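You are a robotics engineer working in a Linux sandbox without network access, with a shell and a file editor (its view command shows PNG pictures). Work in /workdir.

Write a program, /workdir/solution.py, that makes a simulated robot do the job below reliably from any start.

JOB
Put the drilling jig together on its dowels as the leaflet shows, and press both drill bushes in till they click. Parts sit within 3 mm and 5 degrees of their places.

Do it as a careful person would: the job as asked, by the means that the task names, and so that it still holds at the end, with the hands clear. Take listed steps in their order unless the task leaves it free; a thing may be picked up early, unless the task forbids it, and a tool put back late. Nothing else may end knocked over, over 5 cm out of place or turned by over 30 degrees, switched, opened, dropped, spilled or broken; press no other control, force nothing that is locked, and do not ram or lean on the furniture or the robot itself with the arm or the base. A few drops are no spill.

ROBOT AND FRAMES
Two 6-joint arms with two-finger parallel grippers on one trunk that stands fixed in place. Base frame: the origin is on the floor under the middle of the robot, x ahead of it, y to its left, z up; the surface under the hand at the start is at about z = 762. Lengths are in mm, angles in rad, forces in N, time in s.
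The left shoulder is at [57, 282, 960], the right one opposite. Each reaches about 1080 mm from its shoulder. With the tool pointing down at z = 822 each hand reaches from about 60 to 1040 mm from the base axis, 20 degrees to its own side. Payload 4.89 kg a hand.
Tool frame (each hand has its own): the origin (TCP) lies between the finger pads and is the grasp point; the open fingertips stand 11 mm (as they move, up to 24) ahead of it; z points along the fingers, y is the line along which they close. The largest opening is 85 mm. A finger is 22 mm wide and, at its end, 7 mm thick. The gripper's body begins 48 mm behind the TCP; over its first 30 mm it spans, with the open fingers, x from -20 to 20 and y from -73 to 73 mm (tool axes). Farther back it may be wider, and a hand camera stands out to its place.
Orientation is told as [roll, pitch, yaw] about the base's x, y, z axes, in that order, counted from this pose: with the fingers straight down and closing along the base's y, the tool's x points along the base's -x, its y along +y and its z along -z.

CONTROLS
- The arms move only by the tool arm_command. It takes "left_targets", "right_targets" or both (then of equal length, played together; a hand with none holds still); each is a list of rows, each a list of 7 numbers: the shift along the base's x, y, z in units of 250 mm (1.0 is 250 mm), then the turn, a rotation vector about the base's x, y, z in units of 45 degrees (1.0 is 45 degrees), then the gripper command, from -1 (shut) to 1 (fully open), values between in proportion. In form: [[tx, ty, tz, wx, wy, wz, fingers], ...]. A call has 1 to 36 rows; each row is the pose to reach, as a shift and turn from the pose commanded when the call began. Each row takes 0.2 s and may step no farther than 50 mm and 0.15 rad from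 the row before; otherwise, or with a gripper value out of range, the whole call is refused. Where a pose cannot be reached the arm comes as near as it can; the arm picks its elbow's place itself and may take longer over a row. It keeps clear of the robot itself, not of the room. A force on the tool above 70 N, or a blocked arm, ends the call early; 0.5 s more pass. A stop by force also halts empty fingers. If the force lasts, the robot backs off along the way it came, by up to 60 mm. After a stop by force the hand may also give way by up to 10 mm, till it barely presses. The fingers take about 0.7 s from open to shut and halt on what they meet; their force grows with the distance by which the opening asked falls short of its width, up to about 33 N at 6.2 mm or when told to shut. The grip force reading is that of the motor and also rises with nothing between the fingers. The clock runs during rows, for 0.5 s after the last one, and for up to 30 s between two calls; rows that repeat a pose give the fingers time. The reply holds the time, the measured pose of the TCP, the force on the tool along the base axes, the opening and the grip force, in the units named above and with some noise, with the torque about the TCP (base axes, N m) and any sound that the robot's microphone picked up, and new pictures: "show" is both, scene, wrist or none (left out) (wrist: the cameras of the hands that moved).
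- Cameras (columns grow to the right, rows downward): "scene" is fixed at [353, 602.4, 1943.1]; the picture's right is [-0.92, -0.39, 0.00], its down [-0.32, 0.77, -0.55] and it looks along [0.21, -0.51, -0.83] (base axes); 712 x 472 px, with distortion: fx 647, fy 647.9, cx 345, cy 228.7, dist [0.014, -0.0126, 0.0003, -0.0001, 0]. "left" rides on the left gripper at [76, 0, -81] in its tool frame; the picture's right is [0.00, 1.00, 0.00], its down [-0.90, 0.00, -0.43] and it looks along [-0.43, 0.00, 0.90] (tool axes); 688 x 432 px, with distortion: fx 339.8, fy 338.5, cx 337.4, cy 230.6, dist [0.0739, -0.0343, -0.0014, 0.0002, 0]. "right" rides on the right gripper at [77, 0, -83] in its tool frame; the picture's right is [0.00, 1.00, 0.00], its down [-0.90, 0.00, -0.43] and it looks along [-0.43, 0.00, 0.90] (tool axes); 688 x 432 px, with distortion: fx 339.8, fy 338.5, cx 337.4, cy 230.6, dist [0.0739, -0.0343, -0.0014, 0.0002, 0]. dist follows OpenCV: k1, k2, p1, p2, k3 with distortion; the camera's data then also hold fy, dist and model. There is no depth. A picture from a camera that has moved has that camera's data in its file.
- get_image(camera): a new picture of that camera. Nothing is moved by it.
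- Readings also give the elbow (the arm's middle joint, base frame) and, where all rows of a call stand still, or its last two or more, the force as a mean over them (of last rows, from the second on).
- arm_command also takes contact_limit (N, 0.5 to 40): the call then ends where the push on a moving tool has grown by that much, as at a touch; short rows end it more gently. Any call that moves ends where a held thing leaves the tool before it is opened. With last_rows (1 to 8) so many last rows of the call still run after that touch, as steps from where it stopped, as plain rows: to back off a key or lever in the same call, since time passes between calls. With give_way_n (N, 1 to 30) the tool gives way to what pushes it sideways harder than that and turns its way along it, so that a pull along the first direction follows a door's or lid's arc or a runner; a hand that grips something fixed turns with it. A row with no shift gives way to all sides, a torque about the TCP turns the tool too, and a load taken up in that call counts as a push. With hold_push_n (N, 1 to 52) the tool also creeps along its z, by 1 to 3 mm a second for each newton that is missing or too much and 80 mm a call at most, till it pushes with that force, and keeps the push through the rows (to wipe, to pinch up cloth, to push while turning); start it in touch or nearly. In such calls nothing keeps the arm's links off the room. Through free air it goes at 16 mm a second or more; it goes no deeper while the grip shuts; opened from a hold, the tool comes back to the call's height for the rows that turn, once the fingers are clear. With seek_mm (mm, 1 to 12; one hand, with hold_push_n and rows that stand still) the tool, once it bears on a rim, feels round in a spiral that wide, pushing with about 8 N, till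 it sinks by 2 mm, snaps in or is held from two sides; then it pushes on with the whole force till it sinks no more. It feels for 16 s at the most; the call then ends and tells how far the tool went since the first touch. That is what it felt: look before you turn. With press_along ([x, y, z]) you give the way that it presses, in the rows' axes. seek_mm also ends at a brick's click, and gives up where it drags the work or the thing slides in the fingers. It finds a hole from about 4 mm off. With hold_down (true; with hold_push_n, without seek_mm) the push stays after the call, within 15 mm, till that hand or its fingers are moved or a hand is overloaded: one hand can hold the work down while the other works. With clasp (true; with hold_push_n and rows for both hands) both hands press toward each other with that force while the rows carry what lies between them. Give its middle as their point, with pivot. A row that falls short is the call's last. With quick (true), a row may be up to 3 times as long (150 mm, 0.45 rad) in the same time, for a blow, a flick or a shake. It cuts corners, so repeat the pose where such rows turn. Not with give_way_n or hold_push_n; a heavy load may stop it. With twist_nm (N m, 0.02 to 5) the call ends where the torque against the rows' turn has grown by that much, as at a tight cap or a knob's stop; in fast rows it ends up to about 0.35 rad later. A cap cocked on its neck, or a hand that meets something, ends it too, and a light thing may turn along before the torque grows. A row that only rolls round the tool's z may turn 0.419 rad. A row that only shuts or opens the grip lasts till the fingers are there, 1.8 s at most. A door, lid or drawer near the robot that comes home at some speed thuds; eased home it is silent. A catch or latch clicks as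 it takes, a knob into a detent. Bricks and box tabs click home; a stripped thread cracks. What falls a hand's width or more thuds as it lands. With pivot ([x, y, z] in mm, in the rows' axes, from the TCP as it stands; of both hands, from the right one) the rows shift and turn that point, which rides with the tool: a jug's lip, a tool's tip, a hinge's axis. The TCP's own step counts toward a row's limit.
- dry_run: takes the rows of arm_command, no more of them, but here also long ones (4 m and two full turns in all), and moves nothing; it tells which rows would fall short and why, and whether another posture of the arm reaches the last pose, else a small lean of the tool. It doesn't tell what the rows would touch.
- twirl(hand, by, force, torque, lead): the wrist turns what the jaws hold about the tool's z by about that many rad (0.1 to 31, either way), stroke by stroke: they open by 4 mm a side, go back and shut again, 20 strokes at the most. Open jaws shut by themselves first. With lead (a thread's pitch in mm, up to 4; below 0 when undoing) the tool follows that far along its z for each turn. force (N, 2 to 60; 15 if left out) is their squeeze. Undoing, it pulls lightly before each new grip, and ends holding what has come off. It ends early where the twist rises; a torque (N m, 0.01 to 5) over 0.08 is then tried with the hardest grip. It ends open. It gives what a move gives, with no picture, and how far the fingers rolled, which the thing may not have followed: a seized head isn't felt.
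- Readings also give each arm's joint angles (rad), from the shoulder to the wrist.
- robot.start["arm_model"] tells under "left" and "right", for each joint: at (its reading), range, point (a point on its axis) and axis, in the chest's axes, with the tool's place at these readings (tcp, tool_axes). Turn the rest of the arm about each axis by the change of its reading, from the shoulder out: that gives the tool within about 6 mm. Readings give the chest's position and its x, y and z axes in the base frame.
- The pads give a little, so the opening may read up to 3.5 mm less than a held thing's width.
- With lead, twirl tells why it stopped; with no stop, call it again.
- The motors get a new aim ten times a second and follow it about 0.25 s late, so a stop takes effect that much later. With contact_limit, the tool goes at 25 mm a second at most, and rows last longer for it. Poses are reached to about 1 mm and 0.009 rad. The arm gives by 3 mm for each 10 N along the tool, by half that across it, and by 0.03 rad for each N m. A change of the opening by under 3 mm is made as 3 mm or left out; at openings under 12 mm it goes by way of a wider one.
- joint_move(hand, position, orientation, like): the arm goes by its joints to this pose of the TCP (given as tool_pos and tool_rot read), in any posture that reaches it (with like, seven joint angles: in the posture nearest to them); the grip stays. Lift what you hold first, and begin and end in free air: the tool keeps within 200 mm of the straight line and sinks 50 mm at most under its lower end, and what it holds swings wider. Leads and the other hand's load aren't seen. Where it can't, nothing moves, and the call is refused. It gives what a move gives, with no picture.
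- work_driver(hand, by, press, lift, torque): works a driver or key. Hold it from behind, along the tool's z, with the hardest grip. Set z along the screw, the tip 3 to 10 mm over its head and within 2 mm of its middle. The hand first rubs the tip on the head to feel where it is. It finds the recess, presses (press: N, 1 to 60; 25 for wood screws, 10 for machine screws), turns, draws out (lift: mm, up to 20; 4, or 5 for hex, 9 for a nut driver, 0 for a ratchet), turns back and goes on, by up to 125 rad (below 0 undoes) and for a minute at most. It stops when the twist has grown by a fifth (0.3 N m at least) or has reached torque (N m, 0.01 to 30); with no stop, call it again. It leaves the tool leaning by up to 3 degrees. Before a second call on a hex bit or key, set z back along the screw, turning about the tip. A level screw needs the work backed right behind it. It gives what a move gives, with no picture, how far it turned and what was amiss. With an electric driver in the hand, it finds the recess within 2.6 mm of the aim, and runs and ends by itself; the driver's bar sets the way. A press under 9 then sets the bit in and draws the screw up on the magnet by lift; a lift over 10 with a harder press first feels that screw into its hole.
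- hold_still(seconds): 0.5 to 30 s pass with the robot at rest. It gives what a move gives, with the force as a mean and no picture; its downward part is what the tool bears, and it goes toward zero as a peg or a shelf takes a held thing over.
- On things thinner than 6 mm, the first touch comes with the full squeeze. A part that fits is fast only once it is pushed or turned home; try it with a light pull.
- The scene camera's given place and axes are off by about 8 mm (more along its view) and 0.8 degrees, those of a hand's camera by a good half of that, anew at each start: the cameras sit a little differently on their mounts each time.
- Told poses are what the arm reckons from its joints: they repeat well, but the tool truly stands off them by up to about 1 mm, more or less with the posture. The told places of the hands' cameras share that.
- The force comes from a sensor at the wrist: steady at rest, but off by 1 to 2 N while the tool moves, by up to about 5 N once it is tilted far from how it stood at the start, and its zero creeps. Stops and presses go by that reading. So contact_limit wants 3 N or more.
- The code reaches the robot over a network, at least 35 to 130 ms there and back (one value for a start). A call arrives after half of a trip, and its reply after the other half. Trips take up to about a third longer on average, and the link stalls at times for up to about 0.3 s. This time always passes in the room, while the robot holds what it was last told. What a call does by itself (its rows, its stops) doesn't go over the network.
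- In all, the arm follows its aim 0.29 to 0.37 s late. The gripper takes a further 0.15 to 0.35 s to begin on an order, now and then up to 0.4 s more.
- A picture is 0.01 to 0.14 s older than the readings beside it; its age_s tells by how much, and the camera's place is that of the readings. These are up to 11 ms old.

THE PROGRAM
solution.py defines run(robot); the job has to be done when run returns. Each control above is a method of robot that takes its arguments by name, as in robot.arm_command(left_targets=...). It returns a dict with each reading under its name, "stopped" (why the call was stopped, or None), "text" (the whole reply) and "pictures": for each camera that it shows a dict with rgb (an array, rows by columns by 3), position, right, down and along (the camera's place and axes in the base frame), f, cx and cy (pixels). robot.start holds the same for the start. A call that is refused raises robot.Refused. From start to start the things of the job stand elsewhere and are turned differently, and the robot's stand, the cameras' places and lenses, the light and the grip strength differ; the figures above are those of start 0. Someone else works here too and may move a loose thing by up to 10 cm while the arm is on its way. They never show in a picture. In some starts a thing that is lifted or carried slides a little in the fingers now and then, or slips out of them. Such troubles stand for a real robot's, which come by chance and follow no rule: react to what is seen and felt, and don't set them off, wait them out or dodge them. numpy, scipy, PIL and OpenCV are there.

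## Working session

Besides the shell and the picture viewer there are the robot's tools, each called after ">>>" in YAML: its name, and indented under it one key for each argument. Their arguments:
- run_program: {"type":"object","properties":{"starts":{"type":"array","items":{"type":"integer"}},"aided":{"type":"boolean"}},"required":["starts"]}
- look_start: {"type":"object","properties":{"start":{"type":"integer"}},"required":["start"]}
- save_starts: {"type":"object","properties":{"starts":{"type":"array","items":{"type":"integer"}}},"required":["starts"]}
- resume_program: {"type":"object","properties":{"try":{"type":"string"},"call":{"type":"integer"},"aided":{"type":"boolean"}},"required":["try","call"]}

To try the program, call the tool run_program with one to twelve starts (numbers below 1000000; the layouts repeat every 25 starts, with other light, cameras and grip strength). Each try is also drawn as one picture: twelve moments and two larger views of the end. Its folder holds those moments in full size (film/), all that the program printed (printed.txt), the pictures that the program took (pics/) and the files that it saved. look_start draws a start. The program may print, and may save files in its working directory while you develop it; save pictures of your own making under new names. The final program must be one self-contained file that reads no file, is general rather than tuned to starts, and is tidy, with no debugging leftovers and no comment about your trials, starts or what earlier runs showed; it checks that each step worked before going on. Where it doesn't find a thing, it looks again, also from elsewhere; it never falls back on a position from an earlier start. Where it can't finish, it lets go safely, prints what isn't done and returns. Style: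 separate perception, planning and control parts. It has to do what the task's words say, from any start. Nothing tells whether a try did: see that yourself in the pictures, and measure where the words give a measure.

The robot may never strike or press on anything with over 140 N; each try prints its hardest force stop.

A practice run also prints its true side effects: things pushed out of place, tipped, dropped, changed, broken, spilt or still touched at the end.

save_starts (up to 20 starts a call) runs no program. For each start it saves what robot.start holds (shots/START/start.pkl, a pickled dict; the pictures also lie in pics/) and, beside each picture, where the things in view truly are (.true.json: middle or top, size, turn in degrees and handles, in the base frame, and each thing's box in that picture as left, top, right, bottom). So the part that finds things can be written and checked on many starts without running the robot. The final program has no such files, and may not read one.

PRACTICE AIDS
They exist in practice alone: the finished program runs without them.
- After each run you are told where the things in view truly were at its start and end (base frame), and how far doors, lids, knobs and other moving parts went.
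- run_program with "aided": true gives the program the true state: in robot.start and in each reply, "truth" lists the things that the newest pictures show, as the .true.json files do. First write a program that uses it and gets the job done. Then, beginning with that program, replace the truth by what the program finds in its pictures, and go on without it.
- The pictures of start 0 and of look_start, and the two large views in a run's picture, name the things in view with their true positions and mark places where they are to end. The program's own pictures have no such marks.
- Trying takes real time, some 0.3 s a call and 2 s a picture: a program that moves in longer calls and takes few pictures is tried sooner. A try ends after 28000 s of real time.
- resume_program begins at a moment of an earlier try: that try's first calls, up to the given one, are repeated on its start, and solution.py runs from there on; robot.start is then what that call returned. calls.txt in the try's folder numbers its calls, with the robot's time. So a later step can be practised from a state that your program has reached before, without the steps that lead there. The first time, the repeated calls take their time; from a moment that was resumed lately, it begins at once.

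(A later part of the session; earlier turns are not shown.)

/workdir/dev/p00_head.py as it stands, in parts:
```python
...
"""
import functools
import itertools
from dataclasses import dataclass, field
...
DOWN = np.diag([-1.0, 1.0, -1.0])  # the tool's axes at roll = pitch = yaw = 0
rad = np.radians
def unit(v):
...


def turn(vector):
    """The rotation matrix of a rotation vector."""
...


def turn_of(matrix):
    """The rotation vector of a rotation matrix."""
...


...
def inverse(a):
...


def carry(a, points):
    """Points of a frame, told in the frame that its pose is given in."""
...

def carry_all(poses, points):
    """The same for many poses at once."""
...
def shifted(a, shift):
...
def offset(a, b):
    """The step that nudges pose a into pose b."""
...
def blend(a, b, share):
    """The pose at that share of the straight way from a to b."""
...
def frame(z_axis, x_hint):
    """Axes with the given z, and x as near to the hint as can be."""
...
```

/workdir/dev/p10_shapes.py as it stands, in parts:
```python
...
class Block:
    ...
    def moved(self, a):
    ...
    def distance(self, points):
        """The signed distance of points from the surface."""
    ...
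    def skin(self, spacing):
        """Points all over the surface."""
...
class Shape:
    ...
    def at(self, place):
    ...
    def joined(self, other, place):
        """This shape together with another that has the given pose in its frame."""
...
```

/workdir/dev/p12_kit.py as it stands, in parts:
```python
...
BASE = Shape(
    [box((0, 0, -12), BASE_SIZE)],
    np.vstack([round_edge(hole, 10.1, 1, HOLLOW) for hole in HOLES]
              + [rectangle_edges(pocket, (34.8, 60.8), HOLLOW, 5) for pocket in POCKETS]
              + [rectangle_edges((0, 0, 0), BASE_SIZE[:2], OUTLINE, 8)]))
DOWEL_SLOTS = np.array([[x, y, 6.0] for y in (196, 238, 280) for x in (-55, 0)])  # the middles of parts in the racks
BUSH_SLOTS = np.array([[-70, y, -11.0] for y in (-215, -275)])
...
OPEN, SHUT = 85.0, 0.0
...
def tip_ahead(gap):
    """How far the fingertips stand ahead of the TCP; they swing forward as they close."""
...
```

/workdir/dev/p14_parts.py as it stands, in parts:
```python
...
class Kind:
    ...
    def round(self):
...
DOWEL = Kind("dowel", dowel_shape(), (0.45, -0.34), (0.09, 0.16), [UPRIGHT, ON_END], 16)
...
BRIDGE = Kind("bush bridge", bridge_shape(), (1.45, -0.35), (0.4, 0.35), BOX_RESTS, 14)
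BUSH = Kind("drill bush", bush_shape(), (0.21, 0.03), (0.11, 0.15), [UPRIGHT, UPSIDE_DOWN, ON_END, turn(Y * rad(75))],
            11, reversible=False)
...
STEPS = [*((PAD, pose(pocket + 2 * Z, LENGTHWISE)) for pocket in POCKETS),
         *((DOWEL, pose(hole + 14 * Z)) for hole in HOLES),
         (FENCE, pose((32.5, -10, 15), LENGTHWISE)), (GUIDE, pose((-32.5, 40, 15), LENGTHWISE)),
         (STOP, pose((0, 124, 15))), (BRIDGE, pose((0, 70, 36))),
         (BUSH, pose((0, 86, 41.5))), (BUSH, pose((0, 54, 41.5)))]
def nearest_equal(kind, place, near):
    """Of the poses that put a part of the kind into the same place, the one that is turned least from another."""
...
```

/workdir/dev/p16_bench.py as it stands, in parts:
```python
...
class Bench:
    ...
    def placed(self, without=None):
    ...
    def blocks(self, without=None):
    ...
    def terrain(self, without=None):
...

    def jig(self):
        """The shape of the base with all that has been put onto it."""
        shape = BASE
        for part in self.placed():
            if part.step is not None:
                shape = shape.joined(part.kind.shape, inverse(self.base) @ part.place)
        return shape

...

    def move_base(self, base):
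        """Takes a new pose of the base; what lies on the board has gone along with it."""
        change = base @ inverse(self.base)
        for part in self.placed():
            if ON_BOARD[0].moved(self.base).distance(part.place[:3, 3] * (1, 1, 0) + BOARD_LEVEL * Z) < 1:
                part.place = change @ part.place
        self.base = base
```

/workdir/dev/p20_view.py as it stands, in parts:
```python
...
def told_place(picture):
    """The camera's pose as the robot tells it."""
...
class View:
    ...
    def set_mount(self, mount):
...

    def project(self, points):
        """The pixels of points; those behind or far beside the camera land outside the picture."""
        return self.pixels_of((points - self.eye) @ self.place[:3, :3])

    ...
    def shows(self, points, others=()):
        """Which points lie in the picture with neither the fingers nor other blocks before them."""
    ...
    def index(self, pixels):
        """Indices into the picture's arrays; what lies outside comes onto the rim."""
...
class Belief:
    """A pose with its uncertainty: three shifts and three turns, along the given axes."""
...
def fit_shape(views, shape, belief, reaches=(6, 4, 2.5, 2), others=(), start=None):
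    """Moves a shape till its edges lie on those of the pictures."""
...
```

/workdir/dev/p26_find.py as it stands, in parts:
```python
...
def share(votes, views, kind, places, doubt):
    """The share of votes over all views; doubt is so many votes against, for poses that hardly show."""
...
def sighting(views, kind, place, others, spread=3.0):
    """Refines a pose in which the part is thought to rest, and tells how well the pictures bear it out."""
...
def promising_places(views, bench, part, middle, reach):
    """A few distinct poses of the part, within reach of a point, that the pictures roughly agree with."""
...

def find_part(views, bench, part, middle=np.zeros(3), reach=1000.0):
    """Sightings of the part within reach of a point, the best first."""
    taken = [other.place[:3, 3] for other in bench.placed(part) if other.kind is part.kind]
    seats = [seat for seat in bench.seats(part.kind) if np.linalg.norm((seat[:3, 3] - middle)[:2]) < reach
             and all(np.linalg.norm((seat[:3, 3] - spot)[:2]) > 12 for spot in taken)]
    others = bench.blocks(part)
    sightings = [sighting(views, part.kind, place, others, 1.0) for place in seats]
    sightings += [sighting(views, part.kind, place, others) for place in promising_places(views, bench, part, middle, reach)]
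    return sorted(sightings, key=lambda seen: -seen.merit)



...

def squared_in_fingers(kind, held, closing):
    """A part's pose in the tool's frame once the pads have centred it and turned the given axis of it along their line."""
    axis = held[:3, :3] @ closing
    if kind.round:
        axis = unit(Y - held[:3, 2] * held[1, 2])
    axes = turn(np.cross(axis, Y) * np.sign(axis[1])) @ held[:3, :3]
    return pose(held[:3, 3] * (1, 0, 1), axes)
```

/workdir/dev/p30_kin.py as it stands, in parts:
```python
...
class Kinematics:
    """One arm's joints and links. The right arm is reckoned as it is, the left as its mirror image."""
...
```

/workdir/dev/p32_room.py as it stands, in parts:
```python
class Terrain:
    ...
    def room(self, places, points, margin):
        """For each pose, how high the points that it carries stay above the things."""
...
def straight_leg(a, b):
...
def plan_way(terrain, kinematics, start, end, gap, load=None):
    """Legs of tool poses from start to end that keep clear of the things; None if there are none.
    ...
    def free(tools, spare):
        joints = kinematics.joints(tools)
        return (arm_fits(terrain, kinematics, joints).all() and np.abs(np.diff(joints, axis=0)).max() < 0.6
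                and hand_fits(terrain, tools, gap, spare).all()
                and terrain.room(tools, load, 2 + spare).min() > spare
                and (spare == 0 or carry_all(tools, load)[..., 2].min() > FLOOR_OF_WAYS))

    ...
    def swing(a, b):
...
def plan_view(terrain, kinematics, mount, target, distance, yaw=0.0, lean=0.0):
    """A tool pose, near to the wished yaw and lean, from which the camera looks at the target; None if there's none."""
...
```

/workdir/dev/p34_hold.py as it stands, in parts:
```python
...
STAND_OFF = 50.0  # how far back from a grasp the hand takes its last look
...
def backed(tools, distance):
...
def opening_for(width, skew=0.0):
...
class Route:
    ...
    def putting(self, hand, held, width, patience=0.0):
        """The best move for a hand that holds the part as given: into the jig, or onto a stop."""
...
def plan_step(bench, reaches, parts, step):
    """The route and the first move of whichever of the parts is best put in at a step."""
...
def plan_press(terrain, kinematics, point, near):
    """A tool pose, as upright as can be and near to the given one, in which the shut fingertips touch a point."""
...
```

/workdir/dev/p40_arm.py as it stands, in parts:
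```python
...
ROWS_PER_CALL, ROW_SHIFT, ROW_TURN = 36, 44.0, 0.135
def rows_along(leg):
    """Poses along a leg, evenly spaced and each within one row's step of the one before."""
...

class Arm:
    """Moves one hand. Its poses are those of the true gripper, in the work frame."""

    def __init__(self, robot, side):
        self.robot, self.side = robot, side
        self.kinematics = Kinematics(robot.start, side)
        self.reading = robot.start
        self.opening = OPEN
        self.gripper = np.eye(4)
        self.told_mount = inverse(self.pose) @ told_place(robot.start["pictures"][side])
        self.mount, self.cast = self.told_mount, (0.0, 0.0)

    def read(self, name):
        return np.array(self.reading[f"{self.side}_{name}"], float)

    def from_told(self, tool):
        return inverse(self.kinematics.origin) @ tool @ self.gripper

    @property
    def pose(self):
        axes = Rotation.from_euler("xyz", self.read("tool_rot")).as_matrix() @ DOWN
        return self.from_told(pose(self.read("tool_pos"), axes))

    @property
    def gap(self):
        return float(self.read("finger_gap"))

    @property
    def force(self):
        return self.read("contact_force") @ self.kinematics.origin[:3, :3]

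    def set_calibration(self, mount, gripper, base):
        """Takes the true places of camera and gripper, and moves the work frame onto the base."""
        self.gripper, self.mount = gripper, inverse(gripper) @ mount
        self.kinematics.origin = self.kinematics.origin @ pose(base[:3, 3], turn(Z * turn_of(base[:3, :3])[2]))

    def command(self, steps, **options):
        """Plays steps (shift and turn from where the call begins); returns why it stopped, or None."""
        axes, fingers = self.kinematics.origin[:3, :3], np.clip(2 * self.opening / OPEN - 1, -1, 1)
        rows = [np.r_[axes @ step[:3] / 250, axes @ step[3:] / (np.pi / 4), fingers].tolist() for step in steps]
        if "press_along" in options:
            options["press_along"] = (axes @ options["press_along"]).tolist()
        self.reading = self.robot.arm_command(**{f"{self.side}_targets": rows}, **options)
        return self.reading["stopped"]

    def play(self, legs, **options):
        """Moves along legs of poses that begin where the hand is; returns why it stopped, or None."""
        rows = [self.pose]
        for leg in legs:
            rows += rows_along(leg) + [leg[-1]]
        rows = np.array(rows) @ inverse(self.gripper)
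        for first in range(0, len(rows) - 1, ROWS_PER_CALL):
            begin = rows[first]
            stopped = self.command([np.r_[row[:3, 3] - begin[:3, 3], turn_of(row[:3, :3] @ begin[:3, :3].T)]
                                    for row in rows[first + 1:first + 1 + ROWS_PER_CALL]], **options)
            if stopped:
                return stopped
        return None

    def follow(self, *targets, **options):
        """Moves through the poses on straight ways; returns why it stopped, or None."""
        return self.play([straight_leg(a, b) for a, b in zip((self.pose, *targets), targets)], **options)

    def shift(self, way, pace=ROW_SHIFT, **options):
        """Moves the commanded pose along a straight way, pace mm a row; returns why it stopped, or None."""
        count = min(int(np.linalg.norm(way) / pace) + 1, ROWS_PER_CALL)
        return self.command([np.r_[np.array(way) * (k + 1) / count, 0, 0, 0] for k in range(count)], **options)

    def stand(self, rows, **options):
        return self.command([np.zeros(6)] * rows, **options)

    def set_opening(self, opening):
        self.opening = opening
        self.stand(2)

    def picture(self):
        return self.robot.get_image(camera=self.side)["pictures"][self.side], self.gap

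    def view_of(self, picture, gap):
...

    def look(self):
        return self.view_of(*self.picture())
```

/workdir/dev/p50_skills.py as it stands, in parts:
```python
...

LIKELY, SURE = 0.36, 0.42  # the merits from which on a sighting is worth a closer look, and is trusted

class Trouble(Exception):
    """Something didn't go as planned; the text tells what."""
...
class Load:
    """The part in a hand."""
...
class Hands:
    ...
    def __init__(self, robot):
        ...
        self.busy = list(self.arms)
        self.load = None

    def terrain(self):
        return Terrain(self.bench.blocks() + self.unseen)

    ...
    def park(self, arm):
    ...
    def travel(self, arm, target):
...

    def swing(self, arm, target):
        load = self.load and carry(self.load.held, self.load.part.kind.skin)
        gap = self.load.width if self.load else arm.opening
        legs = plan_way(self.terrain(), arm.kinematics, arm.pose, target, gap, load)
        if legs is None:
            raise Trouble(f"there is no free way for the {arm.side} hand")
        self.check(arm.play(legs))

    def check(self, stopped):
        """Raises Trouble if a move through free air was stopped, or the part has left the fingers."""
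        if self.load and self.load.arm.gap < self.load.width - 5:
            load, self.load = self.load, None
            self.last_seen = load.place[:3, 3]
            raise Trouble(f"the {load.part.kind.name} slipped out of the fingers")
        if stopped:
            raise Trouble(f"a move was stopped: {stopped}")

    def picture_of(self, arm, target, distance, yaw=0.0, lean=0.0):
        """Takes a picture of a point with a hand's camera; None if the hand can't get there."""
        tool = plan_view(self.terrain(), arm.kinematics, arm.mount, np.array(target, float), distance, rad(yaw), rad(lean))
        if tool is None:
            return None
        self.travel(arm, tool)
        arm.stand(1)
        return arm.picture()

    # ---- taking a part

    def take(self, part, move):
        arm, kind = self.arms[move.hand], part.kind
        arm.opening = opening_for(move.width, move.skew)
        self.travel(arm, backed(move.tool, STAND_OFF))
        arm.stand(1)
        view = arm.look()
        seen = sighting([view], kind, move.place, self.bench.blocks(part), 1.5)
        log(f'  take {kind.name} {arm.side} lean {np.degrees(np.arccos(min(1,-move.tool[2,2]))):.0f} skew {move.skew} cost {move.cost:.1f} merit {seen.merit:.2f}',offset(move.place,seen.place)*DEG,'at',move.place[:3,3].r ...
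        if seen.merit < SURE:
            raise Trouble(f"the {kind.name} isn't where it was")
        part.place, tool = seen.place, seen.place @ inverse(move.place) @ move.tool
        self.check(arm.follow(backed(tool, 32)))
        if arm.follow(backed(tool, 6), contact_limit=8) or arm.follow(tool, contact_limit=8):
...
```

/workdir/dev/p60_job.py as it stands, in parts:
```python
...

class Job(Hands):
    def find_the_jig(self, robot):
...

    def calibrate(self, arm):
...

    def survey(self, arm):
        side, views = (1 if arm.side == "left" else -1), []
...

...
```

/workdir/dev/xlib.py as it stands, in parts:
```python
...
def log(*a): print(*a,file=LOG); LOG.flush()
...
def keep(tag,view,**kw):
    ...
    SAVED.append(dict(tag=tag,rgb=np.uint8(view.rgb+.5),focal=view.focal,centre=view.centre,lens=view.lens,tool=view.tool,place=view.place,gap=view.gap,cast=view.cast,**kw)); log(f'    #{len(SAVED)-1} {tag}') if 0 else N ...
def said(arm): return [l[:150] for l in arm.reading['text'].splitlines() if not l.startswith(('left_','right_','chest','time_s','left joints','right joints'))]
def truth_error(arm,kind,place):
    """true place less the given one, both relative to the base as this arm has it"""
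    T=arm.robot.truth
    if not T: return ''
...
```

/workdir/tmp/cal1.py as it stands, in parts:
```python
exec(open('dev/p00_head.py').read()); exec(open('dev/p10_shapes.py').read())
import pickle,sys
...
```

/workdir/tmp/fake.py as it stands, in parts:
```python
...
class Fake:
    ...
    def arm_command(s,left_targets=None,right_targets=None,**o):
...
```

View /workdir/tmp/a.png

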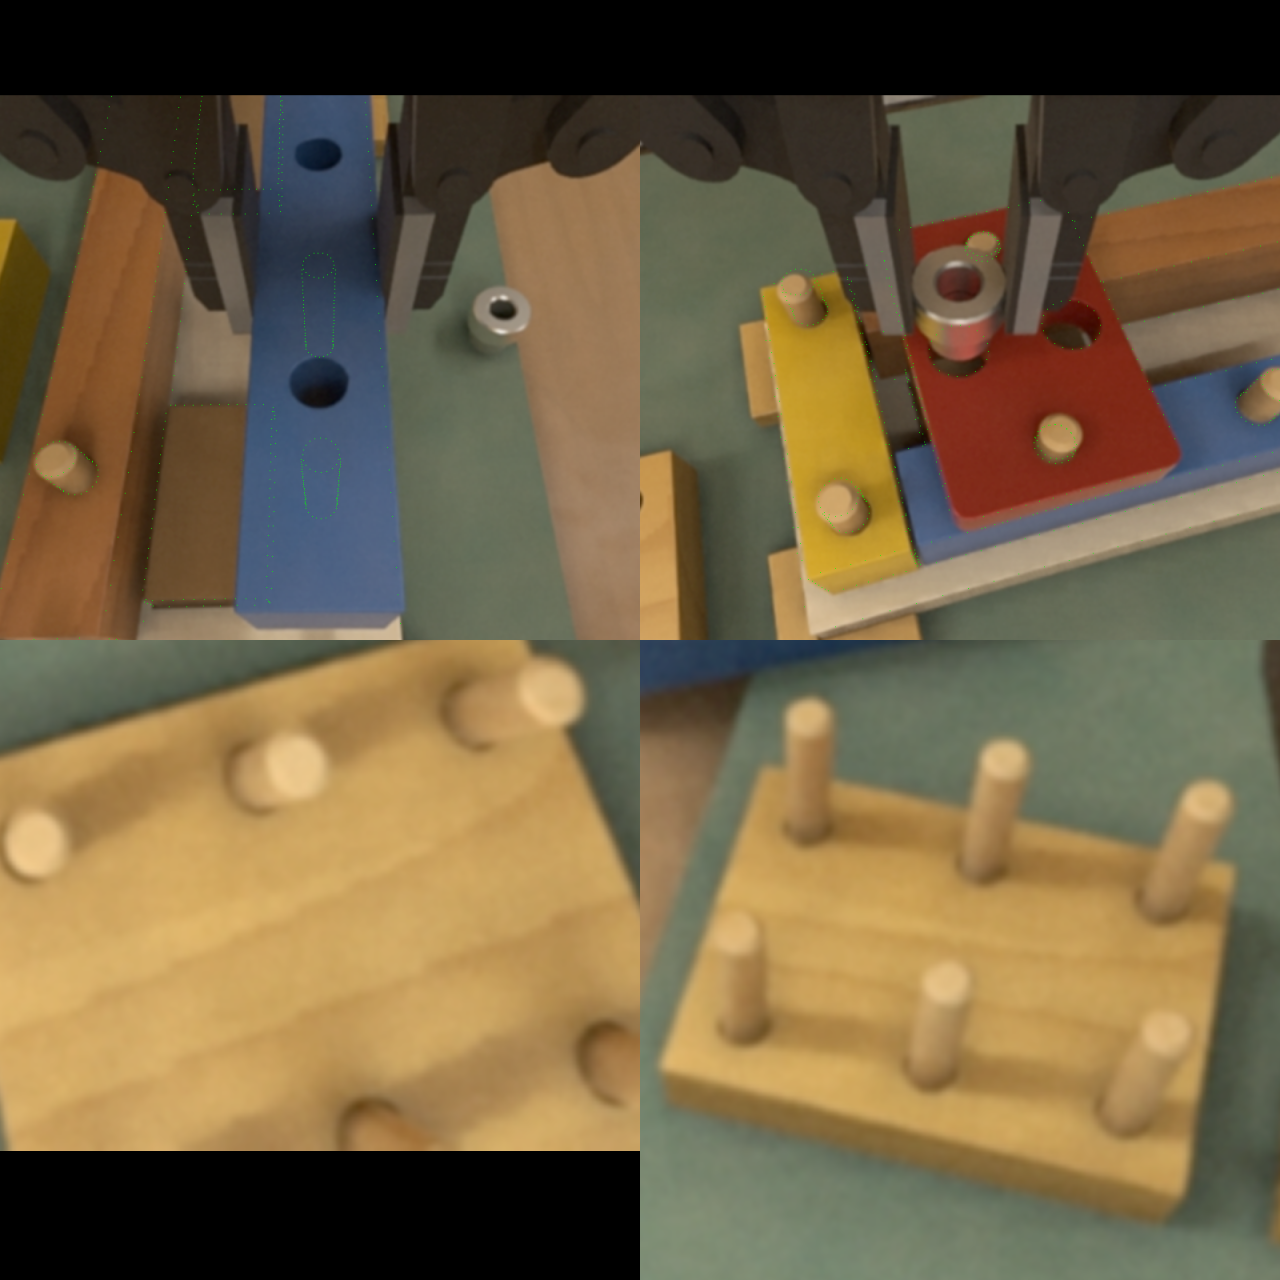

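```bash
cd /workdir; cat > tmp/ed.py <<'E'
def sub(f,a,b):
    f='/workdir/dev/'+f; s=open(f).read(); assert s.count(a)==1,(f,a,s.count(a)); open(f,'w').write(s.replace(a,b))
def cut(f,a,b,new):
    """replace from a up to (not including) b; b None = to the end"""
    f='/workdir/dev/'+f; s=open(f).read(); assert s.count(a)==1,(f,a,s.count(a)); i=s.index(a); j=len(s) if b is None else s.index(b,i+1)
    open(f,'w').write(s[:i]+new+s[j:])
E
python - <<'E'
exec(open('/workdir/tmp/ed.py').read())
sub('p00_head.py','import functools\n','import copy\nimport functools\n')
sub('p20_view.py','''    def project(self, points):''','''    def in_tool_frame(self):
        view, back = copy.copy(self), inverse(self.tool)
        view.tool, view.fingers = np.eye(4), [block.moved(back) for block in self.fingers]
        view.set_mount(back @ self.place)
        return view

    def project(self, points):''')
cut('p26_find.py','def find_part(','def squared_in_fingers','''def find_seated(views, bench, part):
    """Sightings of the part in the racks and in the jig, the best first."""
    others = bench.blocks(part)
    return sorted((sighting(views, part.kind, seat, others, 1.0) for seat in bench.free_seats(part.kind)),
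                  key=lambda seen: -seen.merit)


def find_resting(views, bench, part, middle, reach):
    """Sightings of the part as it lies on or leans against things within reach of a point, the best first."""
    others = bench.blocks(part)
    return sorted((sighting(views, part.kind, place, others) for place in promising_places(views, bench, part, middle, reach)),
                  key=lambda seen: -seen.merit)


def fit_held(views, kind, held):
    """Where a part is in the tool's frame. It may have slid and turned between the pads since it was held so."""
    views = [view.in_tool_frame() for view in views]
    stayed = fit_shape(views, kind.shape, Belief(held, (0.8, 0.15, 0.8, 0.003, 0.015, 0.003)))
    if stayed.support > 0.72:
        return stayed
    slides = np.array(list(itertools.product(np.arange(-10, 11, 1.25), [0], np.arange(-12, 21, 1.25))))
    pivot = pose(Z * (tip_ahead(views[0].gap) - 8))
    turned = [pivot @ pose(rotation=turn(Y * angle)) @ inverse(pivot) @ held for angle in np.linspace(-0.45, 0.45, 19)]
    places = np.concatenate([shifted(np.repeat([a], len(slides), 0), slides) for a in turned])
    cores = carry_all(places, kind.core)
    score = share(edge_votes, views, kind, places, 6) - np.linalg.norm(cores - carry(held, kind.core), axis=2).mean(1) / 400
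    fits = []
    for _ in range(6):
        best = score.argmax()
        fits.append(fit_shape(views, kind.shape, Belief(places[best], (2, 0.15, 2, 0.003, 0.04, 0.003)), (4, 2.5, 2)))
        score[np.linalg.norm(cores - cores[best], axis=2).max(1) < 3] = 0
    slid = max(fits, key=lambda fit: fit.support * (fit.count > 0.6 * stayed.count))
    return slid if slid.support > stayed.support + 0.1 else stayed


''')
cut('p16_bench.py','    def jig(self):','    def move_base','''    def loose(self, kind=None):
        """The parts, or those of one kind, that aren't in the jig yet."""
        return [part for part in self.parts if part.step is None and kind in (None, part.kind)]

    def open_steps(self):
        return sorted(set(range(len(STEPS))) - {part.step for part in self.parts})

    def jig(self):
        """The shape of the base with all that has been put onto it."""
        shape = BASE
        for part in self.parts:
            if part.step is not None:
                shape = shape.joined(part.kind.shape, inverse(self.base) @ part.place)
        return shape

    def entry(self, step):
        """The goal of a step, moved to where the dowels' tops or the bridge's holes that take the part truly are."""
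        kind, goal = STEPS[step][0], self.goal(step)
        fitted = [(part, self.goal(part.step)) for part in self.parts if part.step is not None]
        for part, due in fitted:
            if kind is BUSH and part.kind is BRIDGE:
                return nearest_equal(BRIDGE, part.place, due) @ inverse(due) @ goal
        tops = np.array([[carry(place, 30 * Z) for place in (nearest_equal(DOWEL, part.place, due), due)] for part, due in fitted
                         if part.kind is DOWEL and kind.shape.at(goal)[0].distance(due[:3, 3] + 18 * Z) < 3])
        if len(tops) != 2:
            return goal
        found, due = (tops[1] - tops[0]) @ [1, 1j, 0]
        return pose(goal[:3, 3] + (tops[:, 0] - tops[:, 1]).mean(0) * (1, 1, 0), turn(Z * np.angle(found / due)) @ goal[:3, :3])

    def free_seats(self, kind):
        """The poses in which a part of the kind can stand in a rack, or at the next step's place, be it home or not."""
        seats = [self.base @ pose(slot) for slot in {DOWEL: DOWEL_SLOTS, BUSH: BUSH_SLOTS}.get(kind, [])]
        for step in self.open_steps()[:1]:
            seats += [shifted(self.goal(step), Z * rise) for rise in np.arange(0, kind.depth, 4) if STEPS[step][0] is kind]
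        return [seat for seat in seats if self.has_room(kind, seat)]

    def has_room(self, kind, place):
        """Whether a part could be there without being inside another; dowels go through holes."""
        inside = carry(place, kind.core)
        return all(block.distance(inside).min() > 0 for other in self.placed() for block in other.kind.shape.at(other.place)
                   if other.step is None or other.kind is kind)

    def seated(self, step):
        """The part that stands in a step's place and only needs to be pressed home; None if there's none."""
        kind, goal = STEPS[step][0], self.goal(step)
        for part in self.loose(kind):
            if part.place is not None:
                off = offset(nearest_equal(kind, goal, part.place), part.place)
                tilt = np.linalg.norm(off[3:5] if kind.round else off[3:])
                if np.hypot(*off[:2]) < 3.5 and abs(off[2]) < kind.depth - 1 and tilt < rad(7):
                    return part
        return None

''')
sub('p16_bench.py','''        """Whether a part could be there without being inside another; dowels go through holes."""''','''        """Whether a part could be there without being inside another loose one, or one of its kind."""''')
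sub('p32_room.py',"terrain.room(tools, load, 2 + spare).min() > spare","terrain.room(tools, load, 2 + spare).min() > spare * (1 + np.ptp(load) / 250)")
# arm: keep track of the commanded pose
cut('p40_arm.py','class Arm:','    def set_opening','''class Arm:
    """Moves one hand. Its poses are those of the true gripper, in the work frame."""

    def __init__(self, robot, side):
        self.robot, self.side = robot, side
        self.kinematics = Kinematics(robot.start, side)
        self.reading = robot.start
        self.opening = OPEN
        self.gripper = np.eye(4)
        self.told_mount = inverse(self.told_pose) @ told_place(robot.start["pictures"][side])
        self.mount, self.cast = self.told_mount, (0.0, 0.0)
        self.told_aim, self.averaged = self.told_pose, 1
        self.clicks = 0

    def read(self, name):
        return np.array(self.reading[f"{self.side}_{name}"], float)

    def from_told(self, tool):
        return inverse(self.kinematics.origin) @ tool @ self.gripper

    @property
    def told_pose(self):
        return pose(self.read("tool_pos"), Rotation.from_euler("xyz", self.read("tool_rot")).as_matrix() @ DOWN)

    @property
    def pose(self):
        return self.from_told(self.told_pose)

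    @property
    def aim(self):
        """The commanded pose. The tool scatters round it, so moves are reckoned from it and not from the last reading."""
        return self.from_told(self.told_aim)

    @property
    def gap(self):
        return float(self.read("finger_gap"))

    @property
    def force(self):
        return self.read("contact_force") @ self.kinematics.origin[:3, :3]

    def set_calibration(self, mount, gripper, base):
        """Takes the true places of camera and gripper, and moves the work frame onto the base."""
        self.gripper, self.mount = gripper, inverse(gripper) @ mount
        self.kinematics.origin = self.kinematics.origin @ pose(base[:3, 3], turn(Z * turn_of(base[:3, :3])[2]))

    def command(self, targets, **options):
        """Plays one row for each pose; returns why it stopped, or None."""
        begin, targets = self.told_aim, self.kinematics.origin @ np.array(targets) @ inverse(self.gripper)
        fingers = np.clip(2 * self.opening / OPEN - 1, -1, 1)
        rows = [np.r_[(row - begin)[:3, 3] / 250, turn_of(row[:3, :3] @ begin[:3, :3].T) / (np.pi / 4), fingers].tolist()
                for row in targets]
        self.reading = self.robot.arm_command(**{f"{self.side}_targets": rows}, **options)
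        stopped, aim = self.reading["stopped"], targets[-1]
        self.clicks += any(line.startswith("heard") and ("snap" in line or "click" in line)
                           for line in self.reading["text"].splitlines())
        if stopped and "row's line" in stopped:
            way = unit((aim - begin)[:3, 3])
            aim = pose(aim[:3, 3] + way * ((self.told_pose - aim)[:3, 3] @ way), aim[:3, :3])
        elif stopped or "hold_push_n" in options:
            aim, self.averaged = self.told_pose, 0
        if not stopped and np.linalg.norm(self.force) < 4:
            self.averaged = min(self.averaged + 1, 5)
            near = np.linalg.norm(offset(aim, self.told_pose) / (2, 2, 2, 0.02, 0.02, 0.02)) < 1
            aim = blend(aim, self.told_pose, 1 / self.averaged if near else 1)
        self.told_aim = aim
        return stopped

    def play(self, legs, **options):
        """Moves along legs of poses that begin at the aim; returns why it stopped, or None."""
        rows = [row for leg in legs for row in rows_along(leg) + [leg[-1]]]
        for first in range(0, len(rows), ROWS_PER_CALL):
            stopped = self.command(rows[first:first + ROWS_PER_CALL], **options)
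            if stopped:
                return stopped
        return None

    def follow(self, target, **options):
        """Moves to a pose on the straight way; returns why it stopped, or None."""
        return self.play([straight_leg(self.aim, target)], **options)

    def shift(self, way, pace=ROW_SHIFT, **options):
        """Moves the aim along a straight way, pace mm a row; returns why it stopped, or None."""
        count = min(int(np.linalg.norm(way) / pace) + 1, ROWS_PER_CALL)
        return self.command([shifted(self.aim, way * (k + 1) / count) for k in range(count)], **options)

    def stand(self, rows, **options):
        return self.command([self.aim] * rows, **options)

    def bear_down(self, force, rows, **options):
        """Creeps down till the hand pushes with that force."""
        return self.stand(rows, hold_push_n=force, press_along=[0, 0, -1], **options)

''')
cut('p50_skills.py','    def swing(self',None,'''    def swing(self, arm, target):
        load = self.load and carry(self.load.held, self.load.part.kind.skin)
        gap = self.load.width if self.load else arm.opening
        legs = plan_way(self.terrain(), arm.kinematics, arm.aim, target, gap, load)
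        if legs is None:
            raise Trouble(f"there is no free way for the {arm.side} hand")
        self.check(arm.play(legs))

    def check(self, stopped=None):
        """Raises Trouble if the part has left the fingers, or a move through free air was stopped."""
        if self.load and self.load.arm.gap < self.load.width - 5:
            load, self.load = self.load, None
            self.focus = load.place[:3, 3]
            raise Trouble(f"the {load.part.kind.name} slipped out of the fingers")
        if stopped:
            raise Trouble(f"a move was stopped ({stopped})")

    def picture_of(self, arm, target, distance, yaw=0.0, lean=0.0):
        """Takes a picture of a point with a hand's camera; None if the hand can't get there."""
        tool = plan_view(self.terrain(), arm.kinematics, arm.mount, np.array(target, float), distance, rad(yaw), rad(lean))
        if tool is None:
            return None
        self.travel(arm, tool)
        return arm.picture()

    def find_jig(self, views):
        """Corrects the jig's pose by close views."""
        others = [block for part in self.bench.loose() if part.place is not None for block in part.kind.shape.at(part.place)]
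        others += self.load.part.kind.shape.at(self.load.place) if self.load else []
        belief = Belief(self.bench.base, (0.6, 0.6, 0.2, 0.0005, 0.0005, 0.003))
        fit = fit_shape(views, self.bench.jig(), belief, (6, 3, 2), others)
        log(f'   jig sup {fit.support:.2f} n {fit.count}',offset(self.bench.base,fit.place)*DEG); keep('jig',views[-1],items=[(self.bench.jig(),fit.place)])  #D
        if fit.count > 60 and fit.support < 0.3:
            raise Trouble("the jig isn't where it was")
        self.bench.move_base(pose(fit.place[:3, 3], turn(Z * turn_of(fit.place[:3, :3])[2])))

    def fit_in_jig(self, views, part, near):
        """The fit of a part that is thought to sit at a pose in the jig."""
        sway = 1.0 / part.kind.radius
        return fit_shape(views, part.kind.shape, Belief(near, (0.8, 0.8, 0.3, sway, sway, sway)), (5, 3, 2), self.bench.blocks(part))

    # ---- taking a part

    def take(self, part, move):
        arm, kind = self.arms[move.hand], part.kind
        self.focus = part.place[:3, 3]
        arm.opening = opening_for(move.width, move.skew)
        self.travel(arm, backed(move.tool, STAND_OFF))
        view = arm.look()
        seen = sighting([view], kind, move.place, self.bench.blocks(part), 1.5)
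        log(f'  take {kind.name} {arm.side} lean {np.degrees(np.arccos(min(1,-move.tool[2,2]))):.0f} skew {move.skew} cost {move.cost:.1f} merit {seen.merit:.2f}',offset(move.place,seen.place)*DEG,'at',move.place[:3,3].round(),truth_error(arm,kind,seen.place)); keep('take',view,items=[(kind.name,seen.place)])  #D
        if seen.merit < LIKELY:
            part.place = None
            raise Trouble(f"the {kind.name} isn't where it was")
        part.place, tool = seen.place, seen.place @ inverse(move.place) @ move.tool
        self.check(arm.follow(backed(tool, 36)))
        if arm.follow(tool, contact_limit=8) and np.linalg.norm(offset(arm.pose, tool)[:3]) > 2.5:
            arm.follow(backed(tool, STAND_OFF))
            raise Trouble(f"the fingers met something on their way to the {kind.name}")
        arm.set_opening(SHUT)
        log('   gap',arm.gap,'F',arm.force,'off',offset(tool,arm.pose)*DEG)  #D
        if not -4 < arm.gap - move.width < 2.5 + 20 * abs(move.skew):
            self.let_go(arm, max(arm.gap, move.width))
            raise Trouble(f"the fingers didn't close on the {kind.name} as they should")
        closing = np.eye(3)[np.abs((inverse(move.place) @ move.tool)[:3, 1]).argmax()]
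        self.load = Load(arm, part, squared_in_fingers(kind, inverse(arm.pose) @ part.place, closing), move.width)
        part.place = None
        self.check(arm.shift(Z * 36, pace=8))

    def let_go(self, arm, width):
        if self.load:
            self.load.part.place, self.load = self.load.place, None
        arm.set_opening(opening_for(width))
        arm.follow(backed(arm.aim, STAND_OFF))

    # ---- putting it down

    def hover(self, route, patience):
        """Carries the part to just above where it is best put down; returns that move and views from there."""
        load, arm, kind = self.load, self.load.arm, self.load.part.kind
        for _ in range(4):
            move = route.putting(self.arms.index(arm), load.held, load.width, patience)
            if move.cost == np.inf:
                raise Trouble(f"the {kind.name} can't be put anywhere as it is held")
            above = shifted(move.tool, Z * (kind.depth * move.home + 7))
            self.travel(arm, shifted(above, Z * 20))
            self.focus, views = move.place[:3, 3], [arm.look()]
            touched = arm.follow(above, contact_limit=6)
            self.check()
            views.append(arm.look())
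            fit = fit_held(views, kind, load.held)
            log(f'   held sup {fit.support:.2f} n {fit.count}',np.r_[fit.place[:3,3]-load.held[:3,3],turn_of(fit.place[:3,:3]@load.held[:3,:3].T)[1]*57.3],truth_error(arm,kind,views[-1].tool@fit.place),'TOUCHED' if touched else '',f'home {move.home} lean {np.degrees(np.arccos(min(1,-move.tool[2,2]))):.0f}'); [keep('held',v,items=[(kind.name,v.tool@fit.place)],before=load.held) for v in views]  #D
            slid = np.abs(carry(fit.place, kind.core) - carry(load.held, kind.core)).max()
            load.held = fit.place
            if slid < 2.5 and not touched:
                return move, views
            self.check(arm.shift(Z * 20))
        raise Trouble(f"the {kind.name} can't be brought to its place")

    def set_down(self, move):
        load, arm = self.load, self.load.arm
        arm.follow(shifted(move.place @ inverse(load.held), Z * 4))
        arm.shift(-Z * 9, pace=1.5, contact_limit=4)
        arm.shift(Z * max(0.0, arm.force[2] * 0.25))
        log('   set at',move.place[:3,3],move.place[:3,2],load.place[:3,3]-move.place[:3,3],arm.force,truth_error(arm,load.part.kind,move.place))  #D
        self.let_go(arm, load.width)
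        load.part.place = shifted(move.place, (load.part.place - move.place)[:3, 3] * (1, 1, 0))

    def insert(self, step, move, views, tries):
        """Brings the part into its seat, as far as it goes while the fingers hold it."""
        load, arm, kind = self.load, self.load.arm, self.load.part.kind
        self.find_jig(views)
        if kind is BUSH:
            bridge = next(part for part in self.bench.parts if part.kind is BRIDGE)
            bridge.place = self.fit_in_jig(views, bridge, bridge.place).place
        goal = nearest_equal(kind, self.bench.entry(step), move.place)
        tool = goal @ inverse(load.held)

        def height():
            return load.place[2, 3] - goal[2, 3]

        def entered():
            return height() < kind.depth - 2.5

        for force in (12, 18):
            arm.follow(shifted(tool, Z * (kind.depth + 5)))
            arm.follow(shifted(tool, Z * (kind.depth + 2.5)))
            log('   aligned',np.r_[load.place[:3,3]-goal[:3,3],turn_of(load.place[:3,:3]@goal[:3,:3].T)]*DEG,'entry',(goal-self.bench.goal(step))[:2,3])  #D
            arm.shift(-Z * (height() + 3), pace=2, contact_limit=force - 2)
            log(f'   down h {height():.1f}',load.place[:2,3]-goal[:2,3],'F',arm.force,said(arm),truth_error(arm,kind,goal))  #D
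            if not entered():
                arm.bear_down(force, 5, seek_mm=2 + tries)
                log(f'   SEEK h {height():.1f}',load.place[:2,3]-goal[:2,3],'F',arm.force,said(arm),truth_error(arm,kind,goal))  #D
            self.check()
            if entered():
                break
            arm.shift(Z * 7)
        else:
            return False
        if height() > 1.5:
            arm.shift(-Z * (height() + 4), pace=2, contact_limit=22)
            log(f'   more h {height():.1f}',load.place[:2,3]-goal[:2,3],'F',arm.force,said(arm),truth_error(arm,kind,goal))  #D
        arm.shift(Z * max(0.0, arm.force[2] * 0.2))
        place = shifted(self.bench.goal(step), Z * max(height(), 0))
        self.let_go(arm, load.width)
        load.part.place = place
        return True

    def press(self, arm, part, step, clicked):
        """Feels with the shut fingertips how high a part stands in its seat, and presses it home."""
        kind, goal = part.kind, self.bench.goal(step)
        self.focus = goal[:3, 3]
        tool = plan_press(self.bench.terrain(part), arm.kinematics, carry(goal, Z * kind.skin[:, 2].max()), arm.pose)
        if tool is None:
            raise Trouble(f"the {kind.name} can't be reached to press it")
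        height, clicks = max(part.place[2, 3] - goal[2, 3], 0), arm.clicks
        arm.opening = SHUT
        self.travel(arm, shifted(tool, Z * (height + 24)))
        arm.follow(shifted(tool, Z * (height + 3)), contact_limit=8)
        home = False
        for force in (8, 28, 36, 40, 52):
            height = arm.pose[2, 3] - tool[2, 3]
            if force <= 40:
                arm.shift(-Z * (height + 3 + 0.33 * force), pace=2, contact_limit=force)
            else:
                arm.bear_down(force, 15)
            height = arm.pose[2, 3] - tool[2, 3]
            log(f'   press {force} h {height:.1f}',(arm.pose-tool)[:2,3],'F',arm.force,said(arm),truth_error(arm,kind,goal))  #D
            home = abs(height) < 1.3 and (kind is not BUSH or clicked or arm.clicks > clicks or force > 40)
            if home or height < -3:
                break
            arm.shift(Z * (1.5 + 0.3 * max(arm.force[2], 0)))
            arm.follow(shifted(tool, Z * (height + 2)))
        part.place = shifted(goal, Z * max(height, 0))
        arm.shift(Z * (12 + 0.3 * max(arm.force[2], 0)), pace=10)
        arm.opening = 50
        arm.shift(Z * 35)
        return home
''')
sub('p50_skills.py',"        self.load = None\n\n    def terrain","        self.load = None\n        self.focus = np.zeros(3)  # where the work is going on\n\n    def terrain")
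sub('p50_skills.py',"LIKELY, SURE = 0.36, 0.42  # the merits from which on a sighting is worth a closer look, and is trusted","LIKELY = 0.36  # the merit from which on a sighting is believed")
sub('p40_arm.py',"    def picture(self):\n","    def picture(self):\n        self.stand(1)\n")
cut('p60_job.py','    def survey(self',None,'''    # ---- finding the parts

    def views_of(self, arm, targets, distance):
        """Views of the targets (x, y, yaw) that the hand can get to."""
        arm.opening = OPEN
        pictures = [self.picture_of(arm, (x, y, -20), distance, yaw) for x, y, yaw in targets]
        views = [arm.view_of(*picture) for picture in pictures if picture]
        [keep('survey',v,items=[]) for v in views]  #D
        return views

    def survey(self, arm, targets):
        side = 1 if arm.side == "left" else -1
        return self.views_of(arm, [(x, side * y, side * yaw) for x, y, yaw in targets], 300)

    def nearest_arm(self, point):
        """The hand that is out, unless the point is well on the other's side."""
        return min(self.arms, key=lambda arm: np.linalg.norm((arm.kinematics.shoulder - point)[:2]) - 120 * (arm in self.busy))

    def look_round(self, point, turned=0):
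        return self.views_of(self.nearest_arm(point), [(*point[:2], yaw + turned) for yaw in (-60, 0, 60)], 230)

    def missing(self):
        return [part for part in self.bench.parts if part.place is None]

    def take_stock(self, views, middle=np.zeros(3), reach=1000.0):
        """Checks the loose parts that the views show, and looks for those that aren't known."""
        for part in self.bench.placed():
            others = self.bench.blocks(part)
            if part.step is None and sum(view.shows(carry(part.place, part.kind.core), others).mean() > 0.7 for view in views) > 1:
                seen = sighting(views, part.kind, part.place, others, 1.5)
                part.place = seen.place if seen.merit > LIKELY else None
                log('  stock',part.kind.name,round(seen.merit,2),seen.place[:3,3].round())  #D
        for find in (find_seated, functools.partial(find_resting, middle=middle, reach=reach)):
            for kind, parts in itertools.groupby(self.missing(), lambda part: part.kind):
                parts = list(parts)
                for seen in find(views, self.bench, parts[0]):
                    if parts and seen.merit > LIKELY and self.bench.has_room(kind, seen.place):
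                        parts.pop(0).place = seen.place
                        log('  spot',kind.name,round(seen.merit,2),seen.place[:3,3].round(),seen.place[:3,2].round(1))  #D

    def search(self, effort):
        """Looks round where the work went on, then all over the bench, till all parts are known."""
        self.take_stock(self.look_round(self.focus, 25 * (effort % 3 - 1)), self.focus, 170)
        views = []
        for targets in (NEAR_TARGETS, FAR_TARGETS):
            if self.missing():
                for arm in sorted(self.arms, key=lambda arm: arm not in self.busy):
                    views += self.survey(arm, [(x, y, yaw + 30 * ((effort + 1) % 3 - 1)) for x, y, yaw in targets])
                self.take_stock(views)

    # ---- the steps

    def bring(self, step, tries):
        """Takes a part for the step, and puts it into its seat or onto a stop on its way there."""
        kind = STEPS[step][0]
        parts = [part for part in self.bench.loose(kind) if part.place is not None]
        if not parts:
            raise Trouble(f"no {kind.name} is to be seen")
        on_jig = [part for part in parts if BASE.at(self.bench.base)[0].distance(part.place[:3, 3] * (1, 1, 0)) < 5]
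        route, move = plan_step(self.bench, self.reaches, on_jig or parts, step)
        if move.cost == np.inf:
            self.focus = route.part.place[:3, 3]
            raise Trouble(f"the {kind.name} can't be grasped where it lies")
        self.take(route.part, move)
        for attempt in range(3):
            move, views = self.hover(route, tries / 2)
            if not move.home:
                return self.set_down(move)
            if self.insert(step, move, views, attempt):
                return None
        raise Trouble(f"the {kind.name} doesn't go in")

    def finish(self, part, step, clicked):
        """Presses a seated part home and checks by a picture that it is in its place."""
        arm, goal = self.nearest_arm(part.place[:3, 3]), self.bench.goal(step)
        if not self.press(arm, part, step, clicked):
            raise Trouble(f"the {part.kind.name} doesn't go home")
        views = [arm.look()]
        self.find_jig(views)
        goal = self.bench.goal(step)
        fit = self.fit_in_jig(views, part, goal)
        log(f'   check {fit.support:.2f} n {fit.count}',offset(goal,fit.place)*DEG,truth_error(arm,part.kind,goal)); keep('check',views[0],items=[(part.kind.name,fit.place)])  #D
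        if fit.support < 0.35 or np.linalg.norm(offset(goal, fit.place)[:3]) > 2.8:
            raise Trouble(f"the {part.kind.name} isn't seen in its place")
        part.place, part.step = fit.place, step

    def recover(self, effort):
        """Frees the hand and finds out how things stand."""
        self.put_away()
        self.search(effort)

    def put_away(self):
        """Sets down what the hand holds, on a free spot if it can get to one, and else where it is."""
        if self.load:
            arm = self.load.arm
            arm.shift(-Z * 250, pace=7, contact_limit=4)
            self.focus = self.load.place[:3, 3]
            self.let_go(arm, self.load.width)

    def do_step(self, step):
        """Works at a step till it is done; False if it can't be done."""
        troubled = False
        for tries in range(10):
            log(f'STEP {step} try {tries} t {self.arms[0].robot.now:.0f}')  #D
            try:
                if troubled:
                    self.recover(tries)
                troubled, clicks = False, sum(arm.clicks for arm in self.arms)
                if self.bench.seated(step) is None:
                    self.bring(step, tries)
                if part := self.bench.seated(step):
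                    self.finish(part, step, sum(arm.clicks for arm in self.arms) > clicks)
                    return True
            except Trouble as trouble:
                print(f"Step {step + 1}: {trouble}.")
                log('TROUBLE',trouble)  #D
                troubled = True
        return False


def run(robot):
    job = Job(robot)
    job.find_the_jig(robot)
    views = []
    for arm in job.arms:
        job.calibrate(arm)
        views += job.survey(arm, NEAR_TARGETS)
    job.take_stock(views)
    job.unseen = []
    for step in range(len(STEPS)):
        if not job.do_step(step):
            log('GAVE UP')  #D
            job.put_away()
            break
    for arm in job.arms:
        job.park(arm)
''')
sub('p60_job.py','class Job(Hands):','''# Where the left hand's camera looks (x, y, yaw) to survey its half of the bench; the right one mirrors it.
NEAR_TARGETS = [(100, 60, 0), (95, 260, -15), (-90, 260, 15), (-110, 60, 0)]
FAR_TARGETS = [(-260, 100, 0), (-250, 360, 15), (-40, 430, 0), (190, 370, -30)]


class Job(Hands):''')
cut('xlib.py','def said(arm)','def truth_error','''def said(arm):
    L=[l for l in arm.reading['text'].splitlines() if not l.startswith(('left_','right_','chest','time_s','left joints','right joints'))]
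    return ' '.join('LIM' if 'as much as was asked' in l else 'went'+l.split('touch:')[1] if 'first touch:' in l else l.split('): ')[-1].split(';')[0][:90] for l in L)
''')
E
cat > tmp/brief.py <<'E'
import sys,re,glob
# brief.py RUN : one line a start
for d in sorted(glob.glob(f'/workdir/runs/{sys.argv[1]}_start*'),key=lambda d:int(d.split('start')[-1])):
    L=open(d+'/log.txt').read().splitlines(); out=[]; s=int(d.split('start')[-1])
    for l in L:
        w=l.split()
        if not w: continue
        if w[0]=='STEP': cur=w[1]; out.append(f'|{cur}' if w[3]=='0' else '+')
        elif w[0]=='SEEK': out.append(f'S{float(w[2]):.0f}')
        elif w[0]=='more': out.append(f'm{float(w[2]):.0f}')
        elif w[0]=='press' and w[1]!='8' and not(w[1]=='28' and int(cur)>11): out.append(f'p{w[1]}:{float(w[3]):.0f}')
        elif w[0]=='set': out.append('stop')
        elif w[0]=='TROUBLE': out.append('<'+' '.join(w[1:])[:60]+'>')
        elif w[0] in('END','GAVE'): out.append(l[:9])
        elif 'Error' in l or 'Trouble:' in l or 'Refused' in l: out.append('!!'+l[:150])
        elif w[0]=='held':
            v=[float(x) for x in re.search(r'\[(.*?)\]',l).group(1).split()]
            if max(map(abs,v))>2.5: out.append('slid'+str(v).replace(' ',''))
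    print(s,f'(L{s%25})',re.sub(r'(\|\d+ )+(?=\|)','',' '.join(out)))
E
./build.sh dev
```

```text
2013 solution.py
```

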